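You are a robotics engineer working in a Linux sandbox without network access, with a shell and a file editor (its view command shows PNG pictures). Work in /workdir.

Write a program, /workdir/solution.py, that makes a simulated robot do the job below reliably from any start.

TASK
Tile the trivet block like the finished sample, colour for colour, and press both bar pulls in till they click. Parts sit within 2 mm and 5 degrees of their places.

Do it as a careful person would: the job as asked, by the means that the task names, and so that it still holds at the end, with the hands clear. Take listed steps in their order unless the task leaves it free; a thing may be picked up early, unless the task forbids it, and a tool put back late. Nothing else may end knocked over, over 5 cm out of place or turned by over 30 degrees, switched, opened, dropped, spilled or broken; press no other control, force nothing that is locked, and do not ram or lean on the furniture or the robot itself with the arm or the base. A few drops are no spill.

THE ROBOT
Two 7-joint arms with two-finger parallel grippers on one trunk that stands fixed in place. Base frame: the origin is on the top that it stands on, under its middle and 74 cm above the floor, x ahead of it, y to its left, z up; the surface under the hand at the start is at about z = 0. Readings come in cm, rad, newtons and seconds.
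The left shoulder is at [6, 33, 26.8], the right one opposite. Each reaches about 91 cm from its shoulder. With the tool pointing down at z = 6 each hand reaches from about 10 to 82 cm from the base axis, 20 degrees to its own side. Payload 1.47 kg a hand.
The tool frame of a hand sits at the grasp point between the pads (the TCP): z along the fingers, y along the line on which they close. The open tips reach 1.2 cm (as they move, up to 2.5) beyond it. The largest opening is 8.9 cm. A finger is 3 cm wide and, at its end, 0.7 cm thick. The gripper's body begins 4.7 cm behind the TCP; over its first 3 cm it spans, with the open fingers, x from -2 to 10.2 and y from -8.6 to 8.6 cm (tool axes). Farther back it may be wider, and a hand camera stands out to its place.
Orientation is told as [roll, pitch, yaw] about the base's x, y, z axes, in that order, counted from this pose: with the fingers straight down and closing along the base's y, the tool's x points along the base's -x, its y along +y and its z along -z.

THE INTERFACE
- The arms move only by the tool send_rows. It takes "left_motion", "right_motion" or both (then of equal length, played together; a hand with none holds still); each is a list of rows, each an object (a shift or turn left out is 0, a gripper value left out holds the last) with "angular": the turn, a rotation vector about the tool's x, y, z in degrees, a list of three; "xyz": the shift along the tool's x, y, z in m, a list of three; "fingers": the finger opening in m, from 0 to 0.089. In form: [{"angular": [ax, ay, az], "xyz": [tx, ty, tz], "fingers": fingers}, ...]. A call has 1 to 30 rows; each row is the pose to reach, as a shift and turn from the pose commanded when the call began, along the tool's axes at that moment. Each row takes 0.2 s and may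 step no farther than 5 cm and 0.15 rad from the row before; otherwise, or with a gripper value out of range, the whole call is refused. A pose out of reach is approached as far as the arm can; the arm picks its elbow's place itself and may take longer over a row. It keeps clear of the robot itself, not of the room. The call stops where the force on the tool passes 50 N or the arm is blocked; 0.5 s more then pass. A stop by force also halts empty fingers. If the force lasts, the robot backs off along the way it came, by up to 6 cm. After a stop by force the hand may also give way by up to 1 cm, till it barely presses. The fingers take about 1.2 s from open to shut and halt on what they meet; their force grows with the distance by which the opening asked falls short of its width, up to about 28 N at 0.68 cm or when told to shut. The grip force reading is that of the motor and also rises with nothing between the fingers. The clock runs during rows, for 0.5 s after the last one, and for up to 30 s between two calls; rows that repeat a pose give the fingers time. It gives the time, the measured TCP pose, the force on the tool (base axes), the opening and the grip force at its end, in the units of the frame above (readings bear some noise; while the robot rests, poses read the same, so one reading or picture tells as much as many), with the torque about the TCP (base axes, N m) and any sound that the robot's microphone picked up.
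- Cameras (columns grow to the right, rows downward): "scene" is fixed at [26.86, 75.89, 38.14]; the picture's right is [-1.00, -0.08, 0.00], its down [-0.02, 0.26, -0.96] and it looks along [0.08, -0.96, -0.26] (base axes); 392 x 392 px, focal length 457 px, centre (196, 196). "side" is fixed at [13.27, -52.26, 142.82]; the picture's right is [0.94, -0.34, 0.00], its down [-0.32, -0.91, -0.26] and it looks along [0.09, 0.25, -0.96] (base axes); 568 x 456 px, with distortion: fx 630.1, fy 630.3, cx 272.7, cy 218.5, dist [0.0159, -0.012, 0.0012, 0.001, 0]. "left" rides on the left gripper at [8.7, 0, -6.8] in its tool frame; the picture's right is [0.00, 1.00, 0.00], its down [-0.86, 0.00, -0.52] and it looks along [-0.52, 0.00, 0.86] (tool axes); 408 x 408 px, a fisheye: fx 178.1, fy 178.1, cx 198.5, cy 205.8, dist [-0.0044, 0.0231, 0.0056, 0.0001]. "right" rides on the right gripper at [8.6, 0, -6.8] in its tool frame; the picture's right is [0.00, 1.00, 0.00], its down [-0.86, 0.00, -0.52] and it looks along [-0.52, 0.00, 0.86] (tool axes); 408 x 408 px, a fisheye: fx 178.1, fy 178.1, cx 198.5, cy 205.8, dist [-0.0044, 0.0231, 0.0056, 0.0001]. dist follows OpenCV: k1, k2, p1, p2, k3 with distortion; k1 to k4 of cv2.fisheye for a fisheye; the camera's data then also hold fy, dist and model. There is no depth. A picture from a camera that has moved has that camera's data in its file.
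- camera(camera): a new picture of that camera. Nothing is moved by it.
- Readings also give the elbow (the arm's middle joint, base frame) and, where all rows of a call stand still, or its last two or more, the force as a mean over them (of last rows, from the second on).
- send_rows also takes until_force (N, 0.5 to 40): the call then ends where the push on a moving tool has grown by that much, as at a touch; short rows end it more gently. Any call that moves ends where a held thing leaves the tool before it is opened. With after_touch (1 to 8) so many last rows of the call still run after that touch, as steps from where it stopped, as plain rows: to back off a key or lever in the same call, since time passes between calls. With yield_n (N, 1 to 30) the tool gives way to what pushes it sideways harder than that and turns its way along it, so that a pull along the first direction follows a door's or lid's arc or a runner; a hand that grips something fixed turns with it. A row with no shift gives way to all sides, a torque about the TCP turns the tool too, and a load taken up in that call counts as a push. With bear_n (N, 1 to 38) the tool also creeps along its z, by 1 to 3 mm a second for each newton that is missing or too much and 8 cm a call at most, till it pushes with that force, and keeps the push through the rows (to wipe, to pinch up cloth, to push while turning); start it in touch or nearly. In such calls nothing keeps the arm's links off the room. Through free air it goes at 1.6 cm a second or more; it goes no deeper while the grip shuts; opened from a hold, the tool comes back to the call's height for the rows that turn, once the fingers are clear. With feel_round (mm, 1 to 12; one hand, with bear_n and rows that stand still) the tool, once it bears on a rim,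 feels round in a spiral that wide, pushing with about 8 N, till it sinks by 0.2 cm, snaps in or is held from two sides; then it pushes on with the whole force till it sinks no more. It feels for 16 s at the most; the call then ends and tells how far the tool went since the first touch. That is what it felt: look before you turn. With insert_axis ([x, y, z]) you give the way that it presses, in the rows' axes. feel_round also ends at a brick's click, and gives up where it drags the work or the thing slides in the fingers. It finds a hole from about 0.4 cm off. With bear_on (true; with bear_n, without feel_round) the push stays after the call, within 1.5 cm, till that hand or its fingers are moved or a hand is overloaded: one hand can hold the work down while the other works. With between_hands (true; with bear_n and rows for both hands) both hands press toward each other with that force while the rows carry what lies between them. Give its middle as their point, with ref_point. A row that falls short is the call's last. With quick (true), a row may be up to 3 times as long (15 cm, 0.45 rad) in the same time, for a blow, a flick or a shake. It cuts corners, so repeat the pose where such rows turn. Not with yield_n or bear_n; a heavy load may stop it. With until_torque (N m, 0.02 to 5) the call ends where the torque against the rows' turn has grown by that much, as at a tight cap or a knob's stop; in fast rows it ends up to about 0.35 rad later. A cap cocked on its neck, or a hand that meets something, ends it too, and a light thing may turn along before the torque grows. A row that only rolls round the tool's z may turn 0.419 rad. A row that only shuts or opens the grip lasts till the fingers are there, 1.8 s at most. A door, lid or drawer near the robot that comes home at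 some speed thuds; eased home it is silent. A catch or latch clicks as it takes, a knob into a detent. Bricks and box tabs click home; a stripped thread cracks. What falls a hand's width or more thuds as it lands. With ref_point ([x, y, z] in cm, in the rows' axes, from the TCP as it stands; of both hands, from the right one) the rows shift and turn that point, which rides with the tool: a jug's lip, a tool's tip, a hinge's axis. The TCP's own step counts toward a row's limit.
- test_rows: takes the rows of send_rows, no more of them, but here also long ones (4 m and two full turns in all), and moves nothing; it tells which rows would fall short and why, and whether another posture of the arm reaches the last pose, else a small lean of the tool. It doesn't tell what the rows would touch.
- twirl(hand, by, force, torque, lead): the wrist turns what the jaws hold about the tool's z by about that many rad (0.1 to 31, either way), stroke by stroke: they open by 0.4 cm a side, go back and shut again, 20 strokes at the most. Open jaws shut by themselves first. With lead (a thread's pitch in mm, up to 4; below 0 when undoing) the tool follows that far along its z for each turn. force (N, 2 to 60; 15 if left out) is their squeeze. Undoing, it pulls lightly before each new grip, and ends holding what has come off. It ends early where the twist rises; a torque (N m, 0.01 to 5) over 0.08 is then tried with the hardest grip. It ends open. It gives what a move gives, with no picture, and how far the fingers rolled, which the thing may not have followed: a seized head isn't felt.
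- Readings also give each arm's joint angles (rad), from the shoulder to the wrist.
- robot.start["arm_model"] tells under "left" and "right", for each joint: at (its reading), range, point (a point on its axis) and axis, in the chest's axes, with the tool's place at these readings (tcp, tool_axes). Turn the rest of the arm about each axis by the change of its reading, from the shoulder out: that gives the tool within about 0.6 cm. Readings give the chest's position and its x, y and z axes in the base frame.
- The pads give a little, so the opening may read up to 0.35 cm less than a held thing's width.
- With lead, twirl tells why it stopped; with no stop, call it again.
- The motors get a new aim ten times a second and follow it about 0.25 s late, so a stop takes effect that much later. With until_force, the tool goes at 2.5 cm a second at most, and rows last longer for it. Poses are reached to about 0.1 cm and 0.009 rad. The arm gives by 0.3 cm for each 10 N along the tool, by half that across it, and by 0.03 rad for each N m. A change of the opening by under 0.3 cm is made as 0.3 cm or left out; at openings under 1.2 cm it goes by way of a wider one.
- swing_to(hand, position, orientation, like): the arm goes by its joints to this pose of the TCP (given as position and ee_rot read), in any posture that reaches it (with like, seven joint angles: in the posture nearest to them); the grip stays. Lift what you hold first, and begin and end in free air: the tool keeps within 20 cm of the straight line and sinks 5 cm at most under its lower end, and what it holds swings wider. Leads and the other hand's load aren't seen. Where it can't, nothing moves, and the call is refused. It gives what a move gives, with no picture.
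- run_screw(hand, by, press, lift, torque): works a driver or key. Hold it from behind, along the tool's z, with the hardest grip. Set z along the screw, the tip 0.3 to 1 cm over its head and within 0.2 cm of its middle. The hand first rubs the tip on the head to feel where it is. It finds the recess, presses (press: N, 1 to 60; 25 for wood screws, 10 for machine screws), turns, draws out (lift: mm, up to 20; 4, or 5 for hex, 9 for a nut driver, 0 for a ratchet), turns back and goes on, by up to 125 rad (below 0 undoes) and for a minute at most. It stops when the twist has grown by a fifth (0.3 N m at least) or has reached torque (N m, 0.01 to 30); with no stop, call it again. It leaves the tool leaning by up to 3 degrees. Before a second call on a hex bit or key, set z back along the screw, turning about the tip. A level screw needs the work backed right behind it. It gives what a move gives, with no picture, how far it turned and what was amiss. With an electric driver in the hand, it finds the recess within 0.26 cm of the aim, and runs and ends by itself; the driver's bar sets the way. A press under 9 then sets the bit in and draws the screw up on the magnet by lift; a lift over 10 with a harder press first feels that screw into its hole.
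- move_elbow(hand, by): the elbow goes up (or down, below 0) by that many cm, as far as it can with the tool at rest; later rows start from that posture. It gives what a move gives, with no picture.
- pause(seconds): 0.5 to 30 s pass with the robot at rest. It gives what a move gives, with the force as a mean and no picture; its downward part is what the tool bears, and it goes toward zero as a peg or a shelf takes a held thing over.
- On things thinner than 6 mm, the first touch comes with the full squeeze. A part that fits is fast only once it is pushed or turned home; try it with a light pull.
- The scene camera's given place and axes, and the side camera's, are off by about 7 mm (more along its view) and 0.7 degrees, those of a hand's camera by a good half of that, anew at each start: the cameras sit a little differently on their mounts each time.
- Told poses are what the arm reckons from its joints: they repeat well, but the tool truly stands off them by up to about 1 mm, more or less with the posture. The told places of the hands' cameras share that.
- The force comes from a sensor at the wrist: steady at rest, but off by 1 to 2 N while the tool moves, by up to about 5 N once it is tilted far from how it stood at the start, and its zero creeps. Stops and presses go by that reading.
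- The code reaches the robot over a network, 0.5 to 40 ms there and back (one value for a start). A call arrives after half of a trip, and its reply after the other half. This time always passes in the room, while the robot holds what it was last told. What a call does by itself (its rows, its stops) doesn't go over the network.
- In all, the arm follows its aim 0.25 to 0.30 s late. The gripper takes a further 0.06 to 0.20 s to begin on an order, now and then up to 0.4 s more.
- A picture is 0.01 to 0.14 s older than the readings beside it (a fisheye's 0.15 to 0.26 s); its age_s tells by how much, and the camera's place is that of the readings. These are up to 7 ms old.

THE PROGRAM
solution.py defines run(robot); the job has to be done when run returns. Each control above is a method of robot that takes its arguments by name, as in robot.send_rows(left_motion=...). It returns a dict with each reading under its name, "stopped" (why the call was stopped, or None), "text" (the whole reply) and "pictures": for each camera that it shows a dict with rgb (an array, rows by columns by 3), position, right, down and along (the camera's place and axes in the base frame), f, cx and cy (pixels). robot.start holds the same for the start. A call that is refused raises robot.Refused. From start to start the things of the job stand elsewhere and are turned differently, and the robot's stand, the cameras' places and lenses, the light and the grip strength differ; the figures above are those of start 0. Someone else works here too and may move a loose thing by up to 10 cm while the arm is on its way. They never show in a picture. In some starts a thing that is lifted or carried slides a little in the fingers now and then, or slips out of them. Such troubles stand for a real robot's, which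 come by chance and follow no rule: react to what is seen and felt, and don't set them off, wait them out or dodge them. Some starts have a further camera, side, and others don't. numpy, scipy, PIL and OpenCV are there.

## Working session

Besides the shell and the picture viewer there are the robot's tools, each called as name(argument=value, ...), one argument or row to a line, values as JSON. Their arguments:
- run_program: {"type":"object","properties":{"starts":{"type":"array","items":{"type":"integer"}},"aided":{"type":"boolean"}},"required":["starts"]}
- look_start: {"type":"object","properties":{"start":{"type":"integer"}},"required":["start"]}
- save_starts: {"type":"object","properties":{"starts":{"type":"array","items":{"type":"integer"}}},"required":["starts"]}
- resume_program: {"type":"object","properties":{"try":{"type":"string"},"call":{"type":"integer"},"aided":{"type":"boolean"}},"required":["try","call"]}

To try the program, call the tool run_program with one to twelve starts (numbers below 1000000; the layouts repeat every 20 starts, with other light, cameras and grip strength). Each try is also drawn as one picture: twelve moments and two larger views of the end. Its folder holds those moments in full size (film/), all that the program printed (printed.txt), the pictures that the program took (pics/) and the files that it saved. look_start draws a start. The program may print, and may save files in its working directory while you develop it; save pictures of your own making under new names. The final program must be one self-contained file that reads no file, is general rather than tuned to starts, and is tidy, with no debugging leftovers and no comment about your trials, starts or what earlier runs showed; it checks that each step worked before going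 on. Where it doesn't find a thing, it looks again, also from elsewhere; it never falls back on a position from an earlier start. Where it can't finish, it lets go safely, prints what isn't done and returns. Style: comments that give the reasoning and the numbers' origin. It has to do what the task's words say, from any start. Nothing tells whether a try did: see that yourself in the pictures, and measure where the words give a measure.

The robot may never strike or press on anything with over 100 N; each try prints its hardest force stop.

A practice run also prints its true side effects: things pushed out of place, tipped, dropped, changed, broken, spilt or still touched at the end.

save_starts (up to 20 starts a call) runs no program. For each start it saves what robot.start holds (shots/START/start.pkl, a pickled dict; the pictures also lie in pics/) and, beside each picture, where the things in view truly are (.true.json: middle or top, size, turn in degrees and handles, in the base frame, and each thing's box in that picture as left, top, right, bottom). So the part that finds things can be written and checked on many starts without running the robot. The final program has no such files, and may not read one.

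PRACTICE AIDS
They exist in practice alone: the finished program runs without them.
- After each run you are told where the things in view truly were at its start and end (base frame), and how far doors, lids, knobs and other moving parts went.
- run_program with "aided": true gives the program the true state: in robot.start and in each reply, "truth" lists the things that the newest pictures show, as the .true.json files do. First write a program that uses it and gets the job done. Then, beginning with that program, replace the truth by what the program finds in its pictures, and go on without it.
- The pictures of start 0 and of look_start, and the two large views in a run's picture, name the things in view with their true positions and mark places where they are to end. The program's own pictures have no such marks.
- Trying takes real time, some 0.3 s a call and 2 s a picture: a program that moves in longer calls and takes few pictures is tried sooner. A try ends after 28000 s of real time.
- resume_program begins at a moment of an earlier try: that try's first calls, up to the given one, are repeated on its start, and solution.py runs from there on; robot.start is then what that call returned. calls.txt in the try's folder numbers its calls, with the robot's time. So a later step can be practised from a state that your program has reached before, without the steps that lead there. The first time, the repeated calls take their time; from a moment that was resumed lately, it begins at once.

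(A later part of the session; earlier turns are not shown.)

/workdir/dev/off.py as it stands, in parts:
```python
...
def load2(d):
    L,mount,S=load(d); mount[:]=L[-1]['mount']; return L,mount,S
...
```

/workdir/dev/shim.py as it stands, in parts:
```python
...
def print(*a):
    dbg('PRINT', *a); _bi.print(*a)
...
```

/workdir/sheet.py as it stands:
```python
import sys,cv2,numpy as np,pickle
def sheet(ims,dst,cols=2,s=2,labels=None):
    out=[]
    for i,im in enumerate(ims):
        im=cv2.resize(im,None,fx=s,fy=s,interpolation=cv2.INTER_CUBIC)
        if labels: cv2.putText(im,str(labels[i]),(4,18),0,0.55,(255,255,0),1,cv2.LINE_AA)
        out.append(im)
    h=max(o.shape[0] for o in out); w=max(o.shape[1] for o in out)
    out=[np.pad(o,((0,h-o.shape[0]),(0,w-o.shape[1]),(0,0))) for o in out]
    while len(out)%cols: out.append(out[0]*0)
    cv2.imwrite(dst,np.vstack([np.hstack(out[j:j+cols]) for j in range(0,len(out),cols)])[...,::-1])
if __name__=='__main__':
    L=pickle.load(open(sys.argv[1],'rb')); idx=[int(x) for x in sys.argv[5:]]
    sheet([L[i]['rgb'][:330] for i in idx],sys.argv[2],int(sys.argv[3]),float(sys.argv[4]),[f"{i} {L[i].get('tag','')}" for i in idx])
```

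```bash
cd /workdir && cut -c1-220 runs/009_start0/dbg.txt | grep -v '^ *File\|^    ' | head -120; grep -c . runs/009_start0/dbg.txt
```

```text
  27.3 block ([ 27.53 -21.98   3.82] y-90.0 t0.0) [ 0.17  0.28 -0.09  0.6  -0.5   0.04] [3, 2, 3, 2, 4, 2, 1, 3, 2, 2, 4, 1, 3, 2, 3, 3] [([27.5, -22.0, 2.6], -90.0)]
  37.7 sample ([ 54.86 -17.22   9.5 ] y-93.3 t49.8)
  49.8 match True 17 [0.03 0.11 0.06 0.06 0.06 0.29 0.15 0.03 0.22 0.08 0.17 0.19 0.06 0.2  0.08 0.06]
  56.8    sight True 15 ([ 24.51 -45.93   1.82] y-89.2 t0.0) err [ 0.01  0.07 -0.08] dyaw -0.2 tilt 0
  56.8 ([24.5, -46.0, 1.4], -89.0, 0)
  65.3 drag [-1.5, 0, 0] 4 top -1.99 hand [-1.47  0.09  0.  ] [-0.1, -0.4, 3.5] ([24.5, -46.0, 1.4], -89.0, 0)
  74.8 drag [1.5, 0, 0] 10 top -1.99 hand [1.64 0.06 0.05] [0.9, 1.4, 9.4] ([25.0, -46.0, 1.9], -89.0, 33)
  79.1    sight True 16 ([30.06  0.67  1.82] y-88.1 t0.0) err [ 0.06 -0.03 -0.08] dyaw -0.1 tilt 0
  84.0    pick ([-0.03  0.   -2.03] y0.0 t0.0) 2.20 err [-0.02 -0.02 -0.08] dyaw -0.3 tilt 0
  87.8    held 17 ([-0.03  0.01 -2.01] y0.0 t0.4) err [ 0.    0.01 -0.03] dyaw 0.3 tilt 0 prior err [-0.   -0.   -0.05] dyaw 0.3 tilt 0
  87.8    blockcheck [ 0.02 -0.  ] 0.04
  93.0    let_go ([ 27.91 -18.12   7.32] y-89.8 t0.2) over block 3.50 [-0.3, 0.4, 0.3]
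  95.2 SET (2, 1) ([0.   0.35 0.  ] y0.0 t0.0) goal ([ 27.53 -18.08   4.82] y-90.0 t0.0) ([27.9, -18.1, 4.6], -90.0, 15)
 102.2    sight False 18 ([ 27.9  -18.1    4.82] y-90.0 t0.0) err [ 0.    0.   -0.28] dyaw 0.0 tilt 15
 102.2   top 0.25 rel [-0.37  0.02  0.  ] ([27.9, -18.1, 4.6], -90.0, 15)
 108.8 drag [np.float64(-0.48281488770285536), np.float64(0.01959287292484149), 0] 5 top 1.37 hand [-0.41 -0.04 -0.12] [0.4, -1.6, 5.3] ([27.8, -18.1, 4.6], -90.0, 14)
 116.9    sight False 19 ([ 27.8  -18.1    4.82] y-90.0 t0.0) err [ 0.    0.   -0.28] dyaw 0.0 tilt 14
 116.9   top 0.29 rel [-0.27  0.02  0.  ] ([27.8, -18.1, 4.6], -90.0, 14)
 123.4 drag [np.float64(-0.3528148877028581), np.float64(0.01959287292484149), 0] 5 top 1.34 hand [-0.25  0.02 -0.05] [-0.7, -1.4, 5.5] ([27.8, -18.1, 4.6], -90.0, 14)
 128.2    sight True 20 ([ 40.98 -54.05   1.82] y-90.8 t0.0) err [-0.02  0.05 -0.08] dyaw 0.2 tilt 0
 133.1    pick ([ 0.02  0.   -2.05] y0.0 t0.0) 2.20 err [ 0.02  0.05 -0.09] dyaw 0.2 tilt 0
 138.7    held 21 ([ 0.17 -0.   -2.03] y0.0 t0.2) err [-0.04 -0.05 -0.04] dyaw 0.2 tilt 0 prior err [-0.04  0.09 -0.06] dyaw 0.2 tilt 0
 138.7    blockcheck [ 0.01 -0.17] -0.09
 144.0    let_go ([ 27.48 -24.92   7.3 ] y-90.4 t0.2) over block 3.48 [-0.4, 0.0, 0.2]
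 146.1 SET (2, 2) ([0.4 0.  0. ] y0.0 t0.0) goal ([ 27.53 -24.58   4.82] y-90.0 t0.0) ([27.5, -24.9, 4.6], -90.0, 6)
 152.9    sight True 22 ([ 27.55 -24.9    4.82] y-90.6 t0.0) err [ 0.05 -0.   -0.28] dyaw -0.6 tilt 6
 152.9   top 0.35 rel [-0.02  0.32  0.  ] ([27.5, -24.9, 4.6], -90.0, 6)
 159.4 drag [np.float64(-0.025832326806279584), np.float64(0.4156198677208369), 0] 5 top 1.39 hand [-0.02  0.43 -0.39] [-2.8, -1.5, 6.5] ([27.6, -24.6, 4.4], -90.0, 0)
 168.1    sight True 23 ([ 27.56 -24.56   4.82] y-90.1 t0.0) err [ 0.06  0.04 -0.08] dyaw -0.1 tilt 0
 168.1   top -0.01 rel [-0.04 -0.03  0.  ] ([27.5, -24.6, 4.4], -90.0, 0)
 170.2    sight True 24 ([ 30.03 -44.65   1.82] y-91.9 t0.0) err [ 0.03  0.05 -0.08] dyaw 0.1 tilt 0
 175.0    pick ([-0.06  0.   -2.03] y0.0 t0.0) 2.20 err [-0.01  0.04 -0.07] dyaw 0.3 tilt 0
 180.2    held 25 ([ 0.03  0.04 -1.99] y0.0 t0.4) err [ 0.02 -0.03 -0.09] dyaw -0.1 tilt 0 prior err [-0.04  0.05 -0.13] dyaw -0.1 tilt 0
 180.2    blockcheck [ 0.04 -0.03] 0.10
 184.4    let_go ([ 22.32 -15.55   7.34] y-83.2 t0.3) over block 3.52 [-0.1, -0.2, 0.1]
 186.6 SET (0, 0) ([0. 0. 0.] y7.0 t0.0) goal ([ 22.33 -15.48   4.82] y-90.0 t0.0) ([22.3, -15.5, 4.9], -83.0, 0)
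 193.6    sight False 26 ([ 22.3  -15.5    4.82] y-83.0 t0.0) err [ 0.    0.   -0.58] dyaw 0.0 tilt 0
 193.6   top 0.45 rel [0.03 0.02 0.  ] ([22.3, -15.5, 4.9], -83.0, 0)
 199.8 drag [np.float64(0.037414016066797375), np.float64(0.02005064171427531), 0] 5 top 1.44 hand [ 0.01  0.01 -0.01] [-2.2, -1.7, 6.3] ([22.3, -15.5, 4.8], -83.0, 0)
 207.8    sight False 27 ([ 22.3  -15.5    4.82] y-83.0 t0.0) err [ 0.    0.   -0.58] dyaw 0.0 tilt 0
 207.8   top 0.45 rel [0.03 0.02 0.  ] ([22.3, -15.5, 4.9], -83.0, 0)
 214.1 drag [np.float64(0.037414016066797375), np.float64(0.02005064171427531), 0] 5 top 1.47 hand [ 0.01  0.02 -0.01] [-1.9, -2.4, 6.7] ([22.3, -15.5, 4.8], -83.0, 0)
 218.8    sight True 28 ([ 24.49 -55.4    1.82] y-90.1 t0.0) err [-0.01  0.   -0.08] dyaw -0.1 tilt 0
 223.5    pick ([-0.06  0.   -2.08] y0.0 t0.0) 2.20 err [-0.03  0.   -0.08] dyaw -0.0 tilt 0
 229.3    held 29 ([ 0.06 -0.   -2.13] y-0.0 t1.7) err [ 0.   -0.16 -0.13] dyaw -0.1 tilt 0 prior err [ 0.   -0.04 -0.08] dyaw -0.1 tilt 0
 229.3    blockcheck [ 0.02 -0.03] 0.07
 233.7    let_go ([ 27.93 -13.22   7.39] y-90.1 t0.3) over block 3.57 [0.1, -0.6, 0.6]
 236.0 SET (2, 0) ([0.35 0.35 0.  ] y0.0 t0.0) goal ([ 27.53 -12.88   4.82] y-90.0 t0.0) ([27.9, -13.2, 4.9], -90.0, 0)
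 242.7    sight True 30 ([ 27.7  -12.95   4.82] y-96.0 t0.0) err [-0.1   0.05 -0.28] dyaw -0.0 tilt 14
 242.7   top 0.43 rel [-0.17  0.06  0.  ] ([27.8, -13.0, 4.6], -96.0, 14)
 248.9 drag [np.float64(-0.21686468706388276), np.float64(0.07891920900578474), 0] 5 top 1.34 hand [-0.1   0.09 -0.04] [0.5, -1.9, 4.7] ([27.8, -12.9, 4.6], -96.0, 15)
 257.2    sight True 31 ([ 27.7  -12.93   4.82] y-94.7 t0.0) err [-0.1  -0.03 -0.28] dyaw 0.3 tilt 13
 257.2   top 0.28 rel [-0.17  0.04  0.  ] ([27.8, -12.9, 4.6], -95.0, 13)
 263.4 drag [np.float64(-0.22477303567244178), np.float64(0.05297212126572042), 0] 5 top 1.33 hand [-0.15  0.08 -0.02] [0.4, -1.5, 4.4] ([27.8, -12.9, 4.6], -95.0, 14)
 268.3    sight True 32 ([ 35.54 -54.08   1.82] y-92.0 t0.0) err [ 0.04  0.02 -0.08] dyaw -0.0 tilt 0
 273.1    pick ([-0.05  0.   -2.09] y0.0 t0.0) 2.20 err [-0.    0.01 -0.1 ] dyaw 0.3 tilt 0
 278.8    held 33 ([ 0.05 -0.   -2.08] y0.0 t0.1) err [-0.05 -0.09 -0.15] dyaw 0.6 tilt 1 prior err [-0.04  0.01 -0.16] dyaw 0.6 tilt 1
 278.8    blockcheck [0.03 0.  ] -0.02
 283.9    let_go ([ 22.32 -21.96   6.9 ] y-89.9 t0.2) over block 3.08 [-0.3, 0.0, 0.2]
 286.3 SET (0, 1) ([0. 0. 0.] y0.0 t0.0) goal ([ 22.33 -21.98   4.82] y-90.0 t0.0) ([22.3, -21.9, 4.4], -90.0, 0)
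 293.6    sight True 34 ([ 22.34 -21.95   4.82] y-90.1 t0.0) err [ 0.04 -0.05 -0.08] dyaw -0.1 tilt 0
 293.6   top 0.02 rel [-0.01 -0.04  0.  ] ([22.3, -21.9, 4.4], -90.0, 0)
 296.0    sight True 35 ([ 24.55 -45.97   1.82] y-89.1 t0.0) err [ 0.05  0.03 -0.08] dyaw -0.1 tilt 0
 300.9    pick ([-0.07  0.   -2.08] y0.0 t0.0) 2.20 err [ 0.03  0.03 -0.09] dyaw -0.2 tilt 0
 305.3    held 36 ([ 0.    0.   -2.05] y-0.0 t0.4) err [-0.02 -0.04 -0.09] dyaw 0.1 tilt 0 prior err [-0.02  0.03 -0.12] dyaw 0.1 tilt 0
 305.3    blockcheck [0.01 0.  ] -0.03
 307.9    let_go ([ 25.48 -22.02   7.9 ] y-89.9 t0.0) over block 4.08 [-0.4, 0.0, 0.7]
 310.1 SET (1, 1) ([0.   0.55 0.  ] y0.0 t0.0) goal ([ 24.93 -21.98   4.82] y-90.0 t0.0) ([25.4, -22.0, 4.8], -92.0, 31)
 316.4    sight False 37 ([ 25.4  -22.     4.82] y-92.0 t0.0) err [ 0.    0.   -0.48] dyaw 0.0 tilt 31
 316.4   top 0.52 rel [-0.47  0.02  0.  ] ([25.4, -22.0, 4.8], -92.0, 31)
 322.8 drag [np.float64(-0.6131582123574412), np.float64(0.019821772819509677), 0] 5 top 1.84 hand [-0.52 -0.04 -0.6 ] [-1.0, -1.7, 8.4] ([25.3, -22.0, 4.6], -91.0, 14)
 331.0    sight False 38 ([ 25.3  -22.     4.82] y-91.0 t0.0) err [ 0.    0.   -0.28] dyaw 0.0 tilt 14
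 331.0   top 0.27 rel [-0.37  0.02  0.  ] ([25.3, -22.0, 4.6], -91.0, 14)
 337.7 drag [np.float64(-0.4831582123574439), np.float64(0.019821772819509677), 0] 5 top 1.38 hand [-0.33 -0.06 -0.08] [1.0, 0.0, 4.3] ([25.1, -22.0, 4.6], -90.0, 13)
 341.2    sight True 39 ([30.02 10.08  1.82] y-90.0 t0.0) err [ 0.02 -0.02 -0.08] dyaw -0.0 tilt 0
 346.1    pick ([-0.05  0.   -2.08] y0.0 t0.0) 2.20 err [-0.04 -0.02 -0.07] dyaw -0.2 tilt 0
 352.3    held 40 ([-0.01  0.02 -2.1 ] y-0.0 t0.0) err [-0.03 -0.11 -0.06] dyaw 0.2 tilt 1 prior err [-0.05 -0.07 -0.04] dyaw 0.2 tilt 1
 352.3    blockcheck [0.04 0.  ] -0.06
 354.9    let_go ([ 24.69 -29.82   7.29] y-89.8 t0.1) over block 3.47 [0.5, -0.1, -0.2]
 357.5 SET (1, 2) ([ 0.   -0.33  0.  ] y0.0 t0.0) goal ([ 24.93 -29.78   4.82] y-90.0 t0.0) ([24.9, -29.8, 4.4], -90.0, 0)
 365.0    sight True 41 ([ 24.97 -29.73   4.82] y-90.0 t0.0) err [ 0.07  0.07 -0.08] dyaw 0.0 tilt 0
 365.0   top 0.02 rel [-0.05 -0.05  0.  ] ([24.9, -29.8, 4.4], -90.0, 0)
 368.2    sight True 42 ([41.01 10.14  1.82] y-88.9 t0.0) err [ 5.51  0.04 -0.08] dyaw 2.1 tilt 0
 372.7    pick ([-0.02  0.   -2.11] y0.0 t0.0) 2.20 err [ 5.52  0.04 -0.09] dyaw 1.9 tilt 0
 378.7    held 43 ([ 0.11 -0.   -2.1 ] y0.0 t0.3) err [2.7  6.84 1.43] dyaw -0.0 tilt 0 prior err [2.7  6.97 1.42] dyaw -0.0 tilt 0
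 378.7    blockcheck [ 0.03 -0.01] 0.08
 380.8    let_go ([ 24.92 -14.85   8.33] y-90.0 t0.3) over block 4.51 [-0.7, -0.3, 0.9]
 383.1 SET (1, 0) ([0.7 0.  0. ] y0.0 t0.0) goal ([ 24.93 -14.18   4.82] y-90.0 t0.0) ([22.3, -21.9, 4.4], -90.0, 0)
 389.1    sight True 44 ([ 22.34 -21.94   4.82] y-90.1 t0.0) err [ 0.04 -0.04 -0.08] dyaw -0.1 tilt 0
 389.1   top 1.01 rel [2.59 7.76 0.  ] ([22.3, -21.9, 4.4], -90.0, 0)
 394.9 Traceback (most recent call last):
Refused: the rows must be a list of 1 to 30 entries

 394.9 END calls 253 pics 45 cpu 5.13
112
```

```bash
cd /workdir && grep -v 'blockcheck\|held\|   pick' runs/009_start0/dbg.txt | cut -c1-200 | head -90
```

```text
  27.3 block ([ 27.53 -21.98   3.82] y-90.0 t0.0) [ 0.17  0.28 -0.09  0.6  -0.5   0.04] [3, 2, 3, 2, 4, 2, 1, 3, 2, 2, 4, 1, 3, 2, 3, 3] [([27.5, -22.0, 2.6], -90.0)]
  37.7 sample ([ 54.86 -17.22   9.5 ] y-93.3 t49.8)
  49.8 match True 17 [0.03 0.11 0.06 0.06 0.06 0.29 0.15 0.03 0.22 0.08 0.17 0.19 0.06 0.2  0.08 0.06]
  56.8    sight True 15 ([ 24.51 -45.93   1.82] y-89.2 t0.0) err [ 0.01  0.07 -0.08] dyaw -0.2 tilt 0
  56.8 ([24.5, -46.0, 1.4], -89.0, 0)
  65.3 drag [-1.5, 0, 0] 4 top -1.99 hand [-1.47  0.09  0.  ] [-0.1, -0.4, 3.5] ([24.5, -46.0, 1.4], -89.0, 0)
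  74.8 drag [1.5, 0, 0] 10 top -1.99 hand [1.64 0.06 0.05] [0.9, 1.4, 9.4] ([25.0, -46.0, 1.9], -89.0, 33)
  79.1    sight True 16 ([30.06  0.67  1.82] y-88.1 t0.0) err [ 0.06 -0.03 -0.08] dyaw -0.1 tilt 0
  93.0    let_go ([ 27.91 -18.12   7.32] y-89.8 t0.2) over block 3.50 [-0.3, 0.4, 0.3]
  95.2 SET (2, 1) ([0.   0.35 0.  ] y0.0 t0.0) goal ([ 27.53 -18.08   4.82] y-90.0 t0.0) ([27.9, -18.1, 4.6], -90.0, 15)
 102.2    sight False 18 ([ 27.9  -18.1    4.82] y-90.0 t0.0) err [ 0.    0.   -0.28] dyaw 0.0 tilt 15
 102.2   top 0.25 rel [-0.37  0.02  0.  ] ([27.9, -18.1, 4.6], -90.0, 15)
 108.8 drag [np.float64(-0.48281488770285536), np.float64(0.01959287292484149), 0] 5 top 1.37 hand [-0.41 -0.04 -0.12] [0.4, -1.6, 5.3] ([27.8, -18.1, 4.6], -90.0, 14)
 116.9    sight False 19 ([ 27.8  -18.1    4.82] y-90.0 t0.0) err [ 0.    0.   -0.28] dyaw 0.0 tilt 14
 116.9   top 0.29 rel [-0.27  0.02  0.  ] ([27.8, -18.1, 4.6], -90.0, 14)
 123.4 drag [np.float64(-0.3528148877028581), np.float64(0.01959287292484149), 0] 5 top 1.34 hand [-0.25  0.02 -0.05] [-0.7, -1.4, 5.5] ([27.8, -18.1, 4.6], -90.0, 14)
 128.2    sight True 20 ([ 40.98 -54.05   1.82] y-90.8 t0.0) err [-0.02  0.05 -0.08] dyaw 0.2 tilt 0
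 144.0    let_go ([ 27.48 -24.92   7.3 ] y-90.4 t0.2) over block 3.48 [-0.4, 0.0, 0.2]
 146.1 SET (2, 2) ([0.4 0.  0. ] y0.0 t0.0) goal ([ 27.53 -24.58   4.82] y-90.0 t0.0) ([27.5, -24.9, 4.6], -90.0, 6)
 152.9    sight True 22 ([ 27.55 -24.9    4.82] y-90.6 t0.0) err [ 0.05 -0.   -0.28] dyaw -0.6 tilt 6
 152.9   top 0.35 rel [-0.02  0.32  0.  ] ([27.5, -24.9, 4.6], -90.0, 6)
 159.4 drag [np.float64(-0.025832326806279584), np.float64(0.4156198677208369), 0] 5 top 1.39 hand [-0.02  0.43 -0.39] [-2.8, -1.5, 6.5] ([27.6, -24.6, 4.4], -90.0, 0)
 168.1    sight True 23 ([ 27.56 -24.56   4.82] y-90.1 t0.0) err [ 0.06  0.04 -0.08] dyaw -0.1 tilt 0
 168.1   top -0.01 rel [-0.04 -0.03  0.  ] ([27.5, -24.6, 4.4], -90.0, 0)
 170.2    sight True 24 ([ 30.03 -44.65   1.82] y-91.9 t0.0) err [ 0.03  0.05 -0.08] dyaw 0.1 tilt 0
 184.4    let_go ([ 22.32 -15.55   7.34] y-83.2 t0.3) over block 3.52 [-0.1, -0.2, 0.1]
 186.6 SET (0, 0) ([0. 0. 0.] y7.0 t0.0) goal ([ 22.33 -15.48   4.82] y-90.0 t0.0) ([22.3, -15.5, 4.9], -83.0, 0)
 193.6    sight False 26 ([ 22.3  -15.5    4.82] y-83.0 t0.0) err [ 0.    0.   -0.58] dyaw 0.0 tilt 0
 193.6   top 0.45 rel [0.03 0.02 0.  ] ([22.3, -15.5, 4.9], -83.0, 0)
 199.8 drag [np.float64(0.037414016066797375), np.float64(0.02005064171427531), 0] 5 top 1.44 hand [ 0.01  0.01 -0.01] [-2.2, -1.7, 6.3] ([22.3, -15.5, 4.8], -83.0, 0)
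 207.8    sight False 27 ([ 22.3  -15.5    4.82] y-83.0 t0.0) err [ 0.    0.   -0.58] dyaw 0.0 tilt 0
 207.8   top 0.45 rel [0.03 0.02 0.  ] ([22.3, -15.5, 4.9], -83.0, 0)
 214.1 drag [np.float64(0.037414016066797375), np.float64(0.02005064171427531), 0] 5 top 1.47 hand [ 0.01  0.02 -0.01] [-1.9, -2.4, 6.7] ([22.3, -15.5, 4.8], -83.0, 0)
 218.8    sight True 28 ([ 24.49 -55.4    1.82] y-90.1 t0.0) err [-0.01  0.   -0.08] dyaw -0.1 tilt 0
 233.7    let_go ([ 27.93 -13.22   7.39] y-90.1 t0.3) over block 3.57 [0.1, -0.6, 0.6]
 236.0 SET (2, 0) ([0.35 0.35 0.  ] y0.0 t0.0) goal ([ 27.53 -12.88   4.82] y-90.0 t0.0) ([27.9, -13.2, 4.9], -90.0, 0)
 242.7    sight True 30 ([ 27.7  -12.95   4.82] y-96.0 t0.0) err [-0.1   0.05 -0.28] dyaw -0.0 tilt 14
 242.7   top 0.43 rel [-0.17  0.06  0.  ] ([27.8, -13.0, 4.6], -96.0, 14)
 248.9 drag [np.float64(-0.21686468706388276), np.float64(0.07891920900578474), 0] 5 top 1.34 hand [-0.1   0.09 -0.04] [0.5, -1.9, 4.7] ([27.8, -12.9, 4.6], -96.0, 15)
 257.2    sight True 31 ([ 27.7  -12.93   4.82] y-94.7 t0.0) err [-0.1  -0.03 -0.28] dyaw 0.3 tilt 13
 257.2   top 0.28 rel [-0.17  0.04  0.  ] ([27.8, -12.9, 4.6], -95.0, 13)
 263.4 drag [np.float64(-0.22477303567244178), np.float64(0.05297212126572042), 0] 5 top 1.33 hand [-0.15  0.08 -0.02] [0.4, -1.5, 4.4] ([27.8, -12.9, 4.6], -95.0, 14)
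 268.3    sight True 32 ([ 35.54 -54.08   1.82] y-92.0 t0.0) err [ 0.04  0.02 -0.08] dyaw -0.0 tilt 0
 283.9    let_go ([ 22.32 -21.96   6.9 ] y-89.9 t0.2) over block 3.08 [-0.3, 0.0, 0.2]
 286.3 SET (0, 1) ([0. 0. 0.] y0.0 t0.0) goal ([ 22.33 -21.98   4.82] y-90.0 t0.0) ([22.3, -21.9, 4.4], -90.0, 0)
 293.6    sight True 34 ([ 22.34 -21.95   4.82] y-90.1 t0.0) err [ 0.04 -0.05 -0.08] dyaw -0.1 tilt 0
 293.6   top 0.02 rel [-0.01 -0.04  0.  ] ([22.3, -21.9, 4.4], -90.0, 0)
 296.0    sight True 35 ([ 24.55 -45.97   1.82] y-89.1 t0.0) err [ 0.05  0.03 -0.08] dyaw -0.1 tilt 0
 307.9    let_go ([ 25.48 -22.02   7.9 ] y-89.9 t0.0) over block 4.08 [-0.4, 0.0, 0.7]
 310.1 SET (1, 1) ([0.   0.55 0.  ] y0.0 t0.0) goal ([ 24.93 -21.98   4.82] y-90.0 t0.0) ([25.4, -22.0, 4.8], -92.0, 31)
 316.4    sight False 37 ([ 25.4  -22.     4.82] y-92.0 t0.0) err [ 0.    0.   -0.48] dyaw 0.0 tilt 31
 316.4   top 0.52 rel [-0.47  0.02  0.  ] ([25.4, -22.0, 4.8], -92.0, 31)
 322.8 drag [np.float64(-0.6131582123574412), np.float64(0.019821772819509677), 0] 5 top 1.84 hand [-0.52 -0.04 -0.6 ] [-1.0, -1.7, 8.4] ([25.3, -22.0, 4.6], -91.0, 14)
 331.0    sight False 38 ([ 25.3  -22.     4.82] y-91.0 t0.0) err [ 0.    0.   -0.28] dyaw 0.0 tilt 14
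 331.0   top 0.27 rel [-0.37  0.02  0.  ] ([25.3, -22.0, 4.6], -91.0, 14)
 337.7 drag [np.float64(-0.4831582123574439), np.float64(0.019821772819509677), 0] 5 top 1.38 hand [-0.33 -0.06 -0.08] [1.0, 0.0, 4.3] ([25.1, -22.0, 4.6], -90.0, 13)
 341.2    sight True 39 ([30.02 10.08  1.82] y-90.0 t0.0) err [ 0.02 -0.02 -0.08] dyaw -0.0 tilt 0
 354.9    let_go ([ 24.69 -29.82   7.29] y-89.8 t0.1) over block 3.47 [0.5, -0.1, -0.2]
 357.5 SET (1, 2) ([ 0.   -0.33  0.  ] y0.0 t0.0) goal ([ 24.93 -29.78   4.82] y-90.0 t0.0) ([24.9, -29.8, 4.4], -90.0, 0)
 365.0    sight True 41 ([ 24.97 -29.73   4.82] y-90.0 t0.0) err [ 0.07  0.07 -0.08] dyaw 0.0 tilt 0
 365.0   top 0.02 rel [-0.05 -0.05  0.  ] ([24.9, -29.8, 4.4], -90.0, 0)
 368.2    sight True 42 ([41.01 10.14  1.82] y-88.9 t0.0) err [ 5.51  0.04 -0.08] dyaw 2.1 tilt 0
 380.8    let_go ([ 24.92 -14.85   8.33] y-90.0 t0.3) over block 4.51 [-0.7, -0.3, 0.9]
 383.1 SET (1, 0) ([0.7 0.  0. ] y0.0 t0.0) goal ([ 24.93 -14.18   4.82] y-90.0 t0.0) ([22.3, -21.9, 4.4], -90.0, 0)
 389.1    sight True 44 ([ 22.34 -21.94   4.82] y-90.1 t0.0) err [ 0.04 -0.04 -0.08] dyaw -0.1 tilt 0
 389.1   top 1.01 rel [2.59 7.76 0.  ] ([22.3, -21.9, 4.4], -90.0, 0)
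 394.9 Traceback (most recent call last):
  File "solution.py", line 1059, in run
    try: (globals().get('experiment') or _run)(_Proxy(robot))
         ~~~~~~~~~~~~~~~~~~~~~~~~~~~~~~~~~~~~~^^^^^^^^^^^^^^^
  File "solution.py", line 1101, in experiment
    job.go(goal.at_height(job.height(CARRY)), 0.0); drag(t, [rel[0] * 1.3, rel[1] * 1.3, 0], 5)
                                                    ~~~~^^^^^^^^^^^^^^^^^^^^^^^^^^^^^^^^^^^^^^^
  File "solution.py", line 1084, in drag
    arm.send([a] * 2 + [frame(*(np.array(shift) * k / n)) * a for k in range(1, n + 1)] + [frame(*shift) * a] * 2, bear_n=force)
    ~~~~~~~~^^^^^^^^^^^^^^^^^^^^^^^^^^^^^^^^^^^^^^^^^^^^^^^^^^^^^^^^^^^^^^^^^^^^^^^^^^^^^^^^^^^^^^^^^^^^^^^^^^^^^^^^^^^^^^^^^^^^
  File "solution.py", line 552, in send
    self.note(self.robot.send_rows(**{self.side + "_motion": rows}, **options))
              ~~~~~~~~~~~~~~~~~~~~^^^^^^^^^^^^^^^^^^^^^^^^^^^^^^^^^^^^^^^^^^^^
  File "solution.py", line 1024, in f
    r = getattr(s._r, k)(**kw); s.n += 1; _ST['n'] = s.n
           ~~~~~~~~~~~~^^
Refused: the rows must be a list of 1 to 30 entries

 394.9 END calls 253 pics 45 cpu 5.13
```

```bash
cd /workdir && cut -c1-200 runs/008_start3/dbg.txt | head -50; cd dev; python3 - <<'E'
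from off import *
L,mount,S=load2('008_start3')
print([(i,l['tag']) for i,l in enumerate(L)])
sheet([L[i]['rgb'][:330] for i in (0,15,16,18,19,20)],'/workdir/v/a.png',3,1.3)
E
```

```text
  27.4 block ([ 27.32 -20.95   3.86] y-89.8 t0.0) [ 0.06  0.16 -0.47  0.09 -0.    0.42] [3, 2, 3, 2, 4, 2, 1, 3, 2, 2, 4, 1, 3, 2, 3, 3] [([27.3, -20.9, 2.6], -90.0)]
  37.9 sample ([ 55.34 -21.24   9.55] y-92.8 t50.3)
  49.8 match True 17 [0.08 0.23 0.07 0.07 0.27 0.26 0.28 0.08 0.29 0.14 0.16 0.05 0.07 0.49 0.12 0.1 ]
  56.3 bar [ 8.54 14.47  1.65] ([ 41.83 -29.43   5.51] y-89.5 t0.0) {0: 0.0, 1: 1.0, 2: 0.73, 3: 0.9}
  57.6 bar [ 8.47 14.49  1.65] ([ 41.85 -29.37   5.51] y-89.7 t0.0) {0: 0.29, 1: 1.0, 2: 0.73, 3: 0.8}
  59.4 bar [ 8.39 14.47  1.65] ([ 41.82 -29.29   5.51] y-89.3 t0.0) {0: 0.71, 2: 1.0, 3: 1.0}
  66.0 grip True ([ 41.79 -29.4    7.01] y-89.8 t0.0) [0.1, 0.3, 0.1]
  70.2 held ([ 0.03  0.   -1.5 ] y0.0 t0.0) ([-0.07 -0.04 -1.5 ] y0.0 t0.0) {0: 0.0, 1: 0.71, 2: 1.0, 3: 1.0}
  76.9 try ([0. 1. 0.] y0.0 t0.0) from ([-0.02  0.94  2.65] y0.1 t0.2) to ([0.   0.94 1.3 ] y-0.3 t0.3) [-0.5, 0.0, 1.0]
  86.3 try ([0. 0. 0.] y0.0 t0.0) from ([-0.01  0.02  2.63] y0.2 t0.2) to ([ 0.09 -0.02  0.2 ] y0.2 t0.4) [0.2, -0.1, 0.5]
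  95.7 try ([0.1 0.  0. ] y0.0 t0.0) from ([ 0.13 -0.03  2.56] y0.2 t0.3) to ([ 0.12 -0.08  0.22] y0.2 t0.3) [-0.5, 0.0, 0.7]
 103.7 try ([-0.1  0.   0. ] y0.0 t0.0) from ([-0.11 -0.04  2.61] y0.3 t0.2) to ([-0.1  -0.05  1.27] y0.2 t0.1) [1.1, -0.5, -0.4]
 113.1 try ([0.  0.1 0. ] y0.0 t0.0) from ([-0.04  0.02  2.57] y-0.3 t0.1) to ([0.05 0.1  0.23] y-0.1 t0.3) [0.1, -0.4, 0.7]
 121.3 try ([ 0.  -0.1  0. ] y0.0 t0.0) from ([-0.01 -0.02  2.65] y0.1 t0.4) to ([ 0.08 -0.09  1.18] y0.1 t0.3) [0.0, 0.0, -0.8]
 129.2 try ([0.2 0.  0. ] y0.0 t0.0) from ([ 0.29 -0.01  2.59] y-0.4 t0.4) to ([0.21 0.05 1.21] y0.1 t0.3) [-0.6, -0.1, -0.6]
 137.6 try ([-0.2  0.   0. ] y0.0 t0.0) from ([-0.2   0.04  2.55] y0.1 t0.5) to ([-0.08 -0.04  1.03] y0.1 t0.2) [0.8, 0.0, -1.3]
 145.6 try ([0.  0.2 0. ] y0.0 t0.0) from ([-0.02  0.23  2.63] y0.1 t0.3) to ([0.04 0.22 1.28] y-0.4 t0.4) [0.4, 0.0, 0.3]
 155.0 try ([ 0.  -0.2  0. ] y0.0 t0.0) from ([-0.   -0.21  2.56] y0.1 t0.2) to ([-0.01 -0.16  0.2 ] y0.1 t0.3) [-0.3, 0.4, 0.3]
 163.1 try ([0.3 0.  0. ] y0.0 t0.0) from ([ 0.27 -0.1   2.56] y-0.1 t0.2) to ([ 0.26 -0.05  1.28] y-0.1 t0.4) [-0.1, 0.2, 0.8]
 171.0 try ([-0.3  0.   0. ] y0.0 t0.0) from ([-0.34 -0.05  2.56] y0.3 t0.4) to ([-0.28 -0.07  1.3 ] y-0.2 t0.3) [0.3, -0.1, 0.1]
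 179.1 try ([0.  0.3 0. ] y0.0 t0.0) from ([0.   0.31 2.63] y-0.1 t0.4) to ([0.04 0.31 1.26] y-0.1 t0.1) [-0.1, 0.0, 0.3]
 186.9 try ([0. 0. 0.] y2.0 t0.0) from ([-0.07  0.01  2.57] y2.1 t0.2) to ([0.05 0.08 1.24] y1.6 t0.1) [-0.1, -0.1, 0.2]
 194.8 try ([0. 0. 0.] y-2.0 t0.0) from ([ 0.01 -0.01  2.61] y-2.1 t0.1) to ([-0.01  0.04  1.25] y-2.1 t0.1) [0.2, 0.0, 0.5]
 201.0 in ([0.01 0.01 1.25] y-0.1 t0.3)
 210.1 top 0.18
 212.3 bear 12 0.16 ([ 27.46 -33.86  10.25] y-89.7 t0.3) 0.00 [-4.7, 0.4, 12.2]
 214.4 bear 20 0.15 ([ 27.49 -33.85  10.24] y-89.7 t0.3) 0.00 [-8.5, 0.4, 20.1]
 216.6    HEARD ['heard: snap'] ['heard']
 216.6 bear 28 0.05 ([ 27.36 -33.82  10.14] y-89.7 t0.1) 0.00 [-15.1, 2.3, 27.6]
 218.7 bear 36 0.04 ([ 27.39 -33.82  10.13] y-89.7 t0.2) 0.00 [-18.9, 2.3, 35.9]
 222.8 top 0.06
 226.6 bar [-0.14 -0.08  0.  ] ([ 27.23 -33.93   7.01] y-0.4 t0.0) {0: 0.0, 1: 0.14, 2: 1.0, 3: 1.0}
 227.9 bar [-0.05 -0.08  0.  ] ([ 27.32 -33.93   7.01] y-0.2 t0.0) {0: 1.0, 1: 1.0, 2: 0.93, 3: 0.9}
 229.7 bar [-0.08 -0.05  0.  ] ([ 27.29 -33.9    7.01] y-0.2 t0.0) {0: 1.0, 2: 1.0, 3: 1.0}
 229.7 END calls 157 pics 22 cpu 4.92
[(0, 'calibrate/find_block'), (1, 'calibrate'), (2, 'calibrate'), (3, 'calibrate'), (4, 'calibrate'), (5, 'calibrate'), (6, 'calibrate'), (7, 'read_sample'), (8, 'read_sample'), (9, 'read_sample'), (10, 'read_sample'), (11, 'take_stock'), (12, 'take_stock'), (13, 'take_stock'), (14, 'take_stock'), (15, ''), (16, ''), (17, ''), (18, ''), (19, ''), (20, ''), (21, '')]
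```

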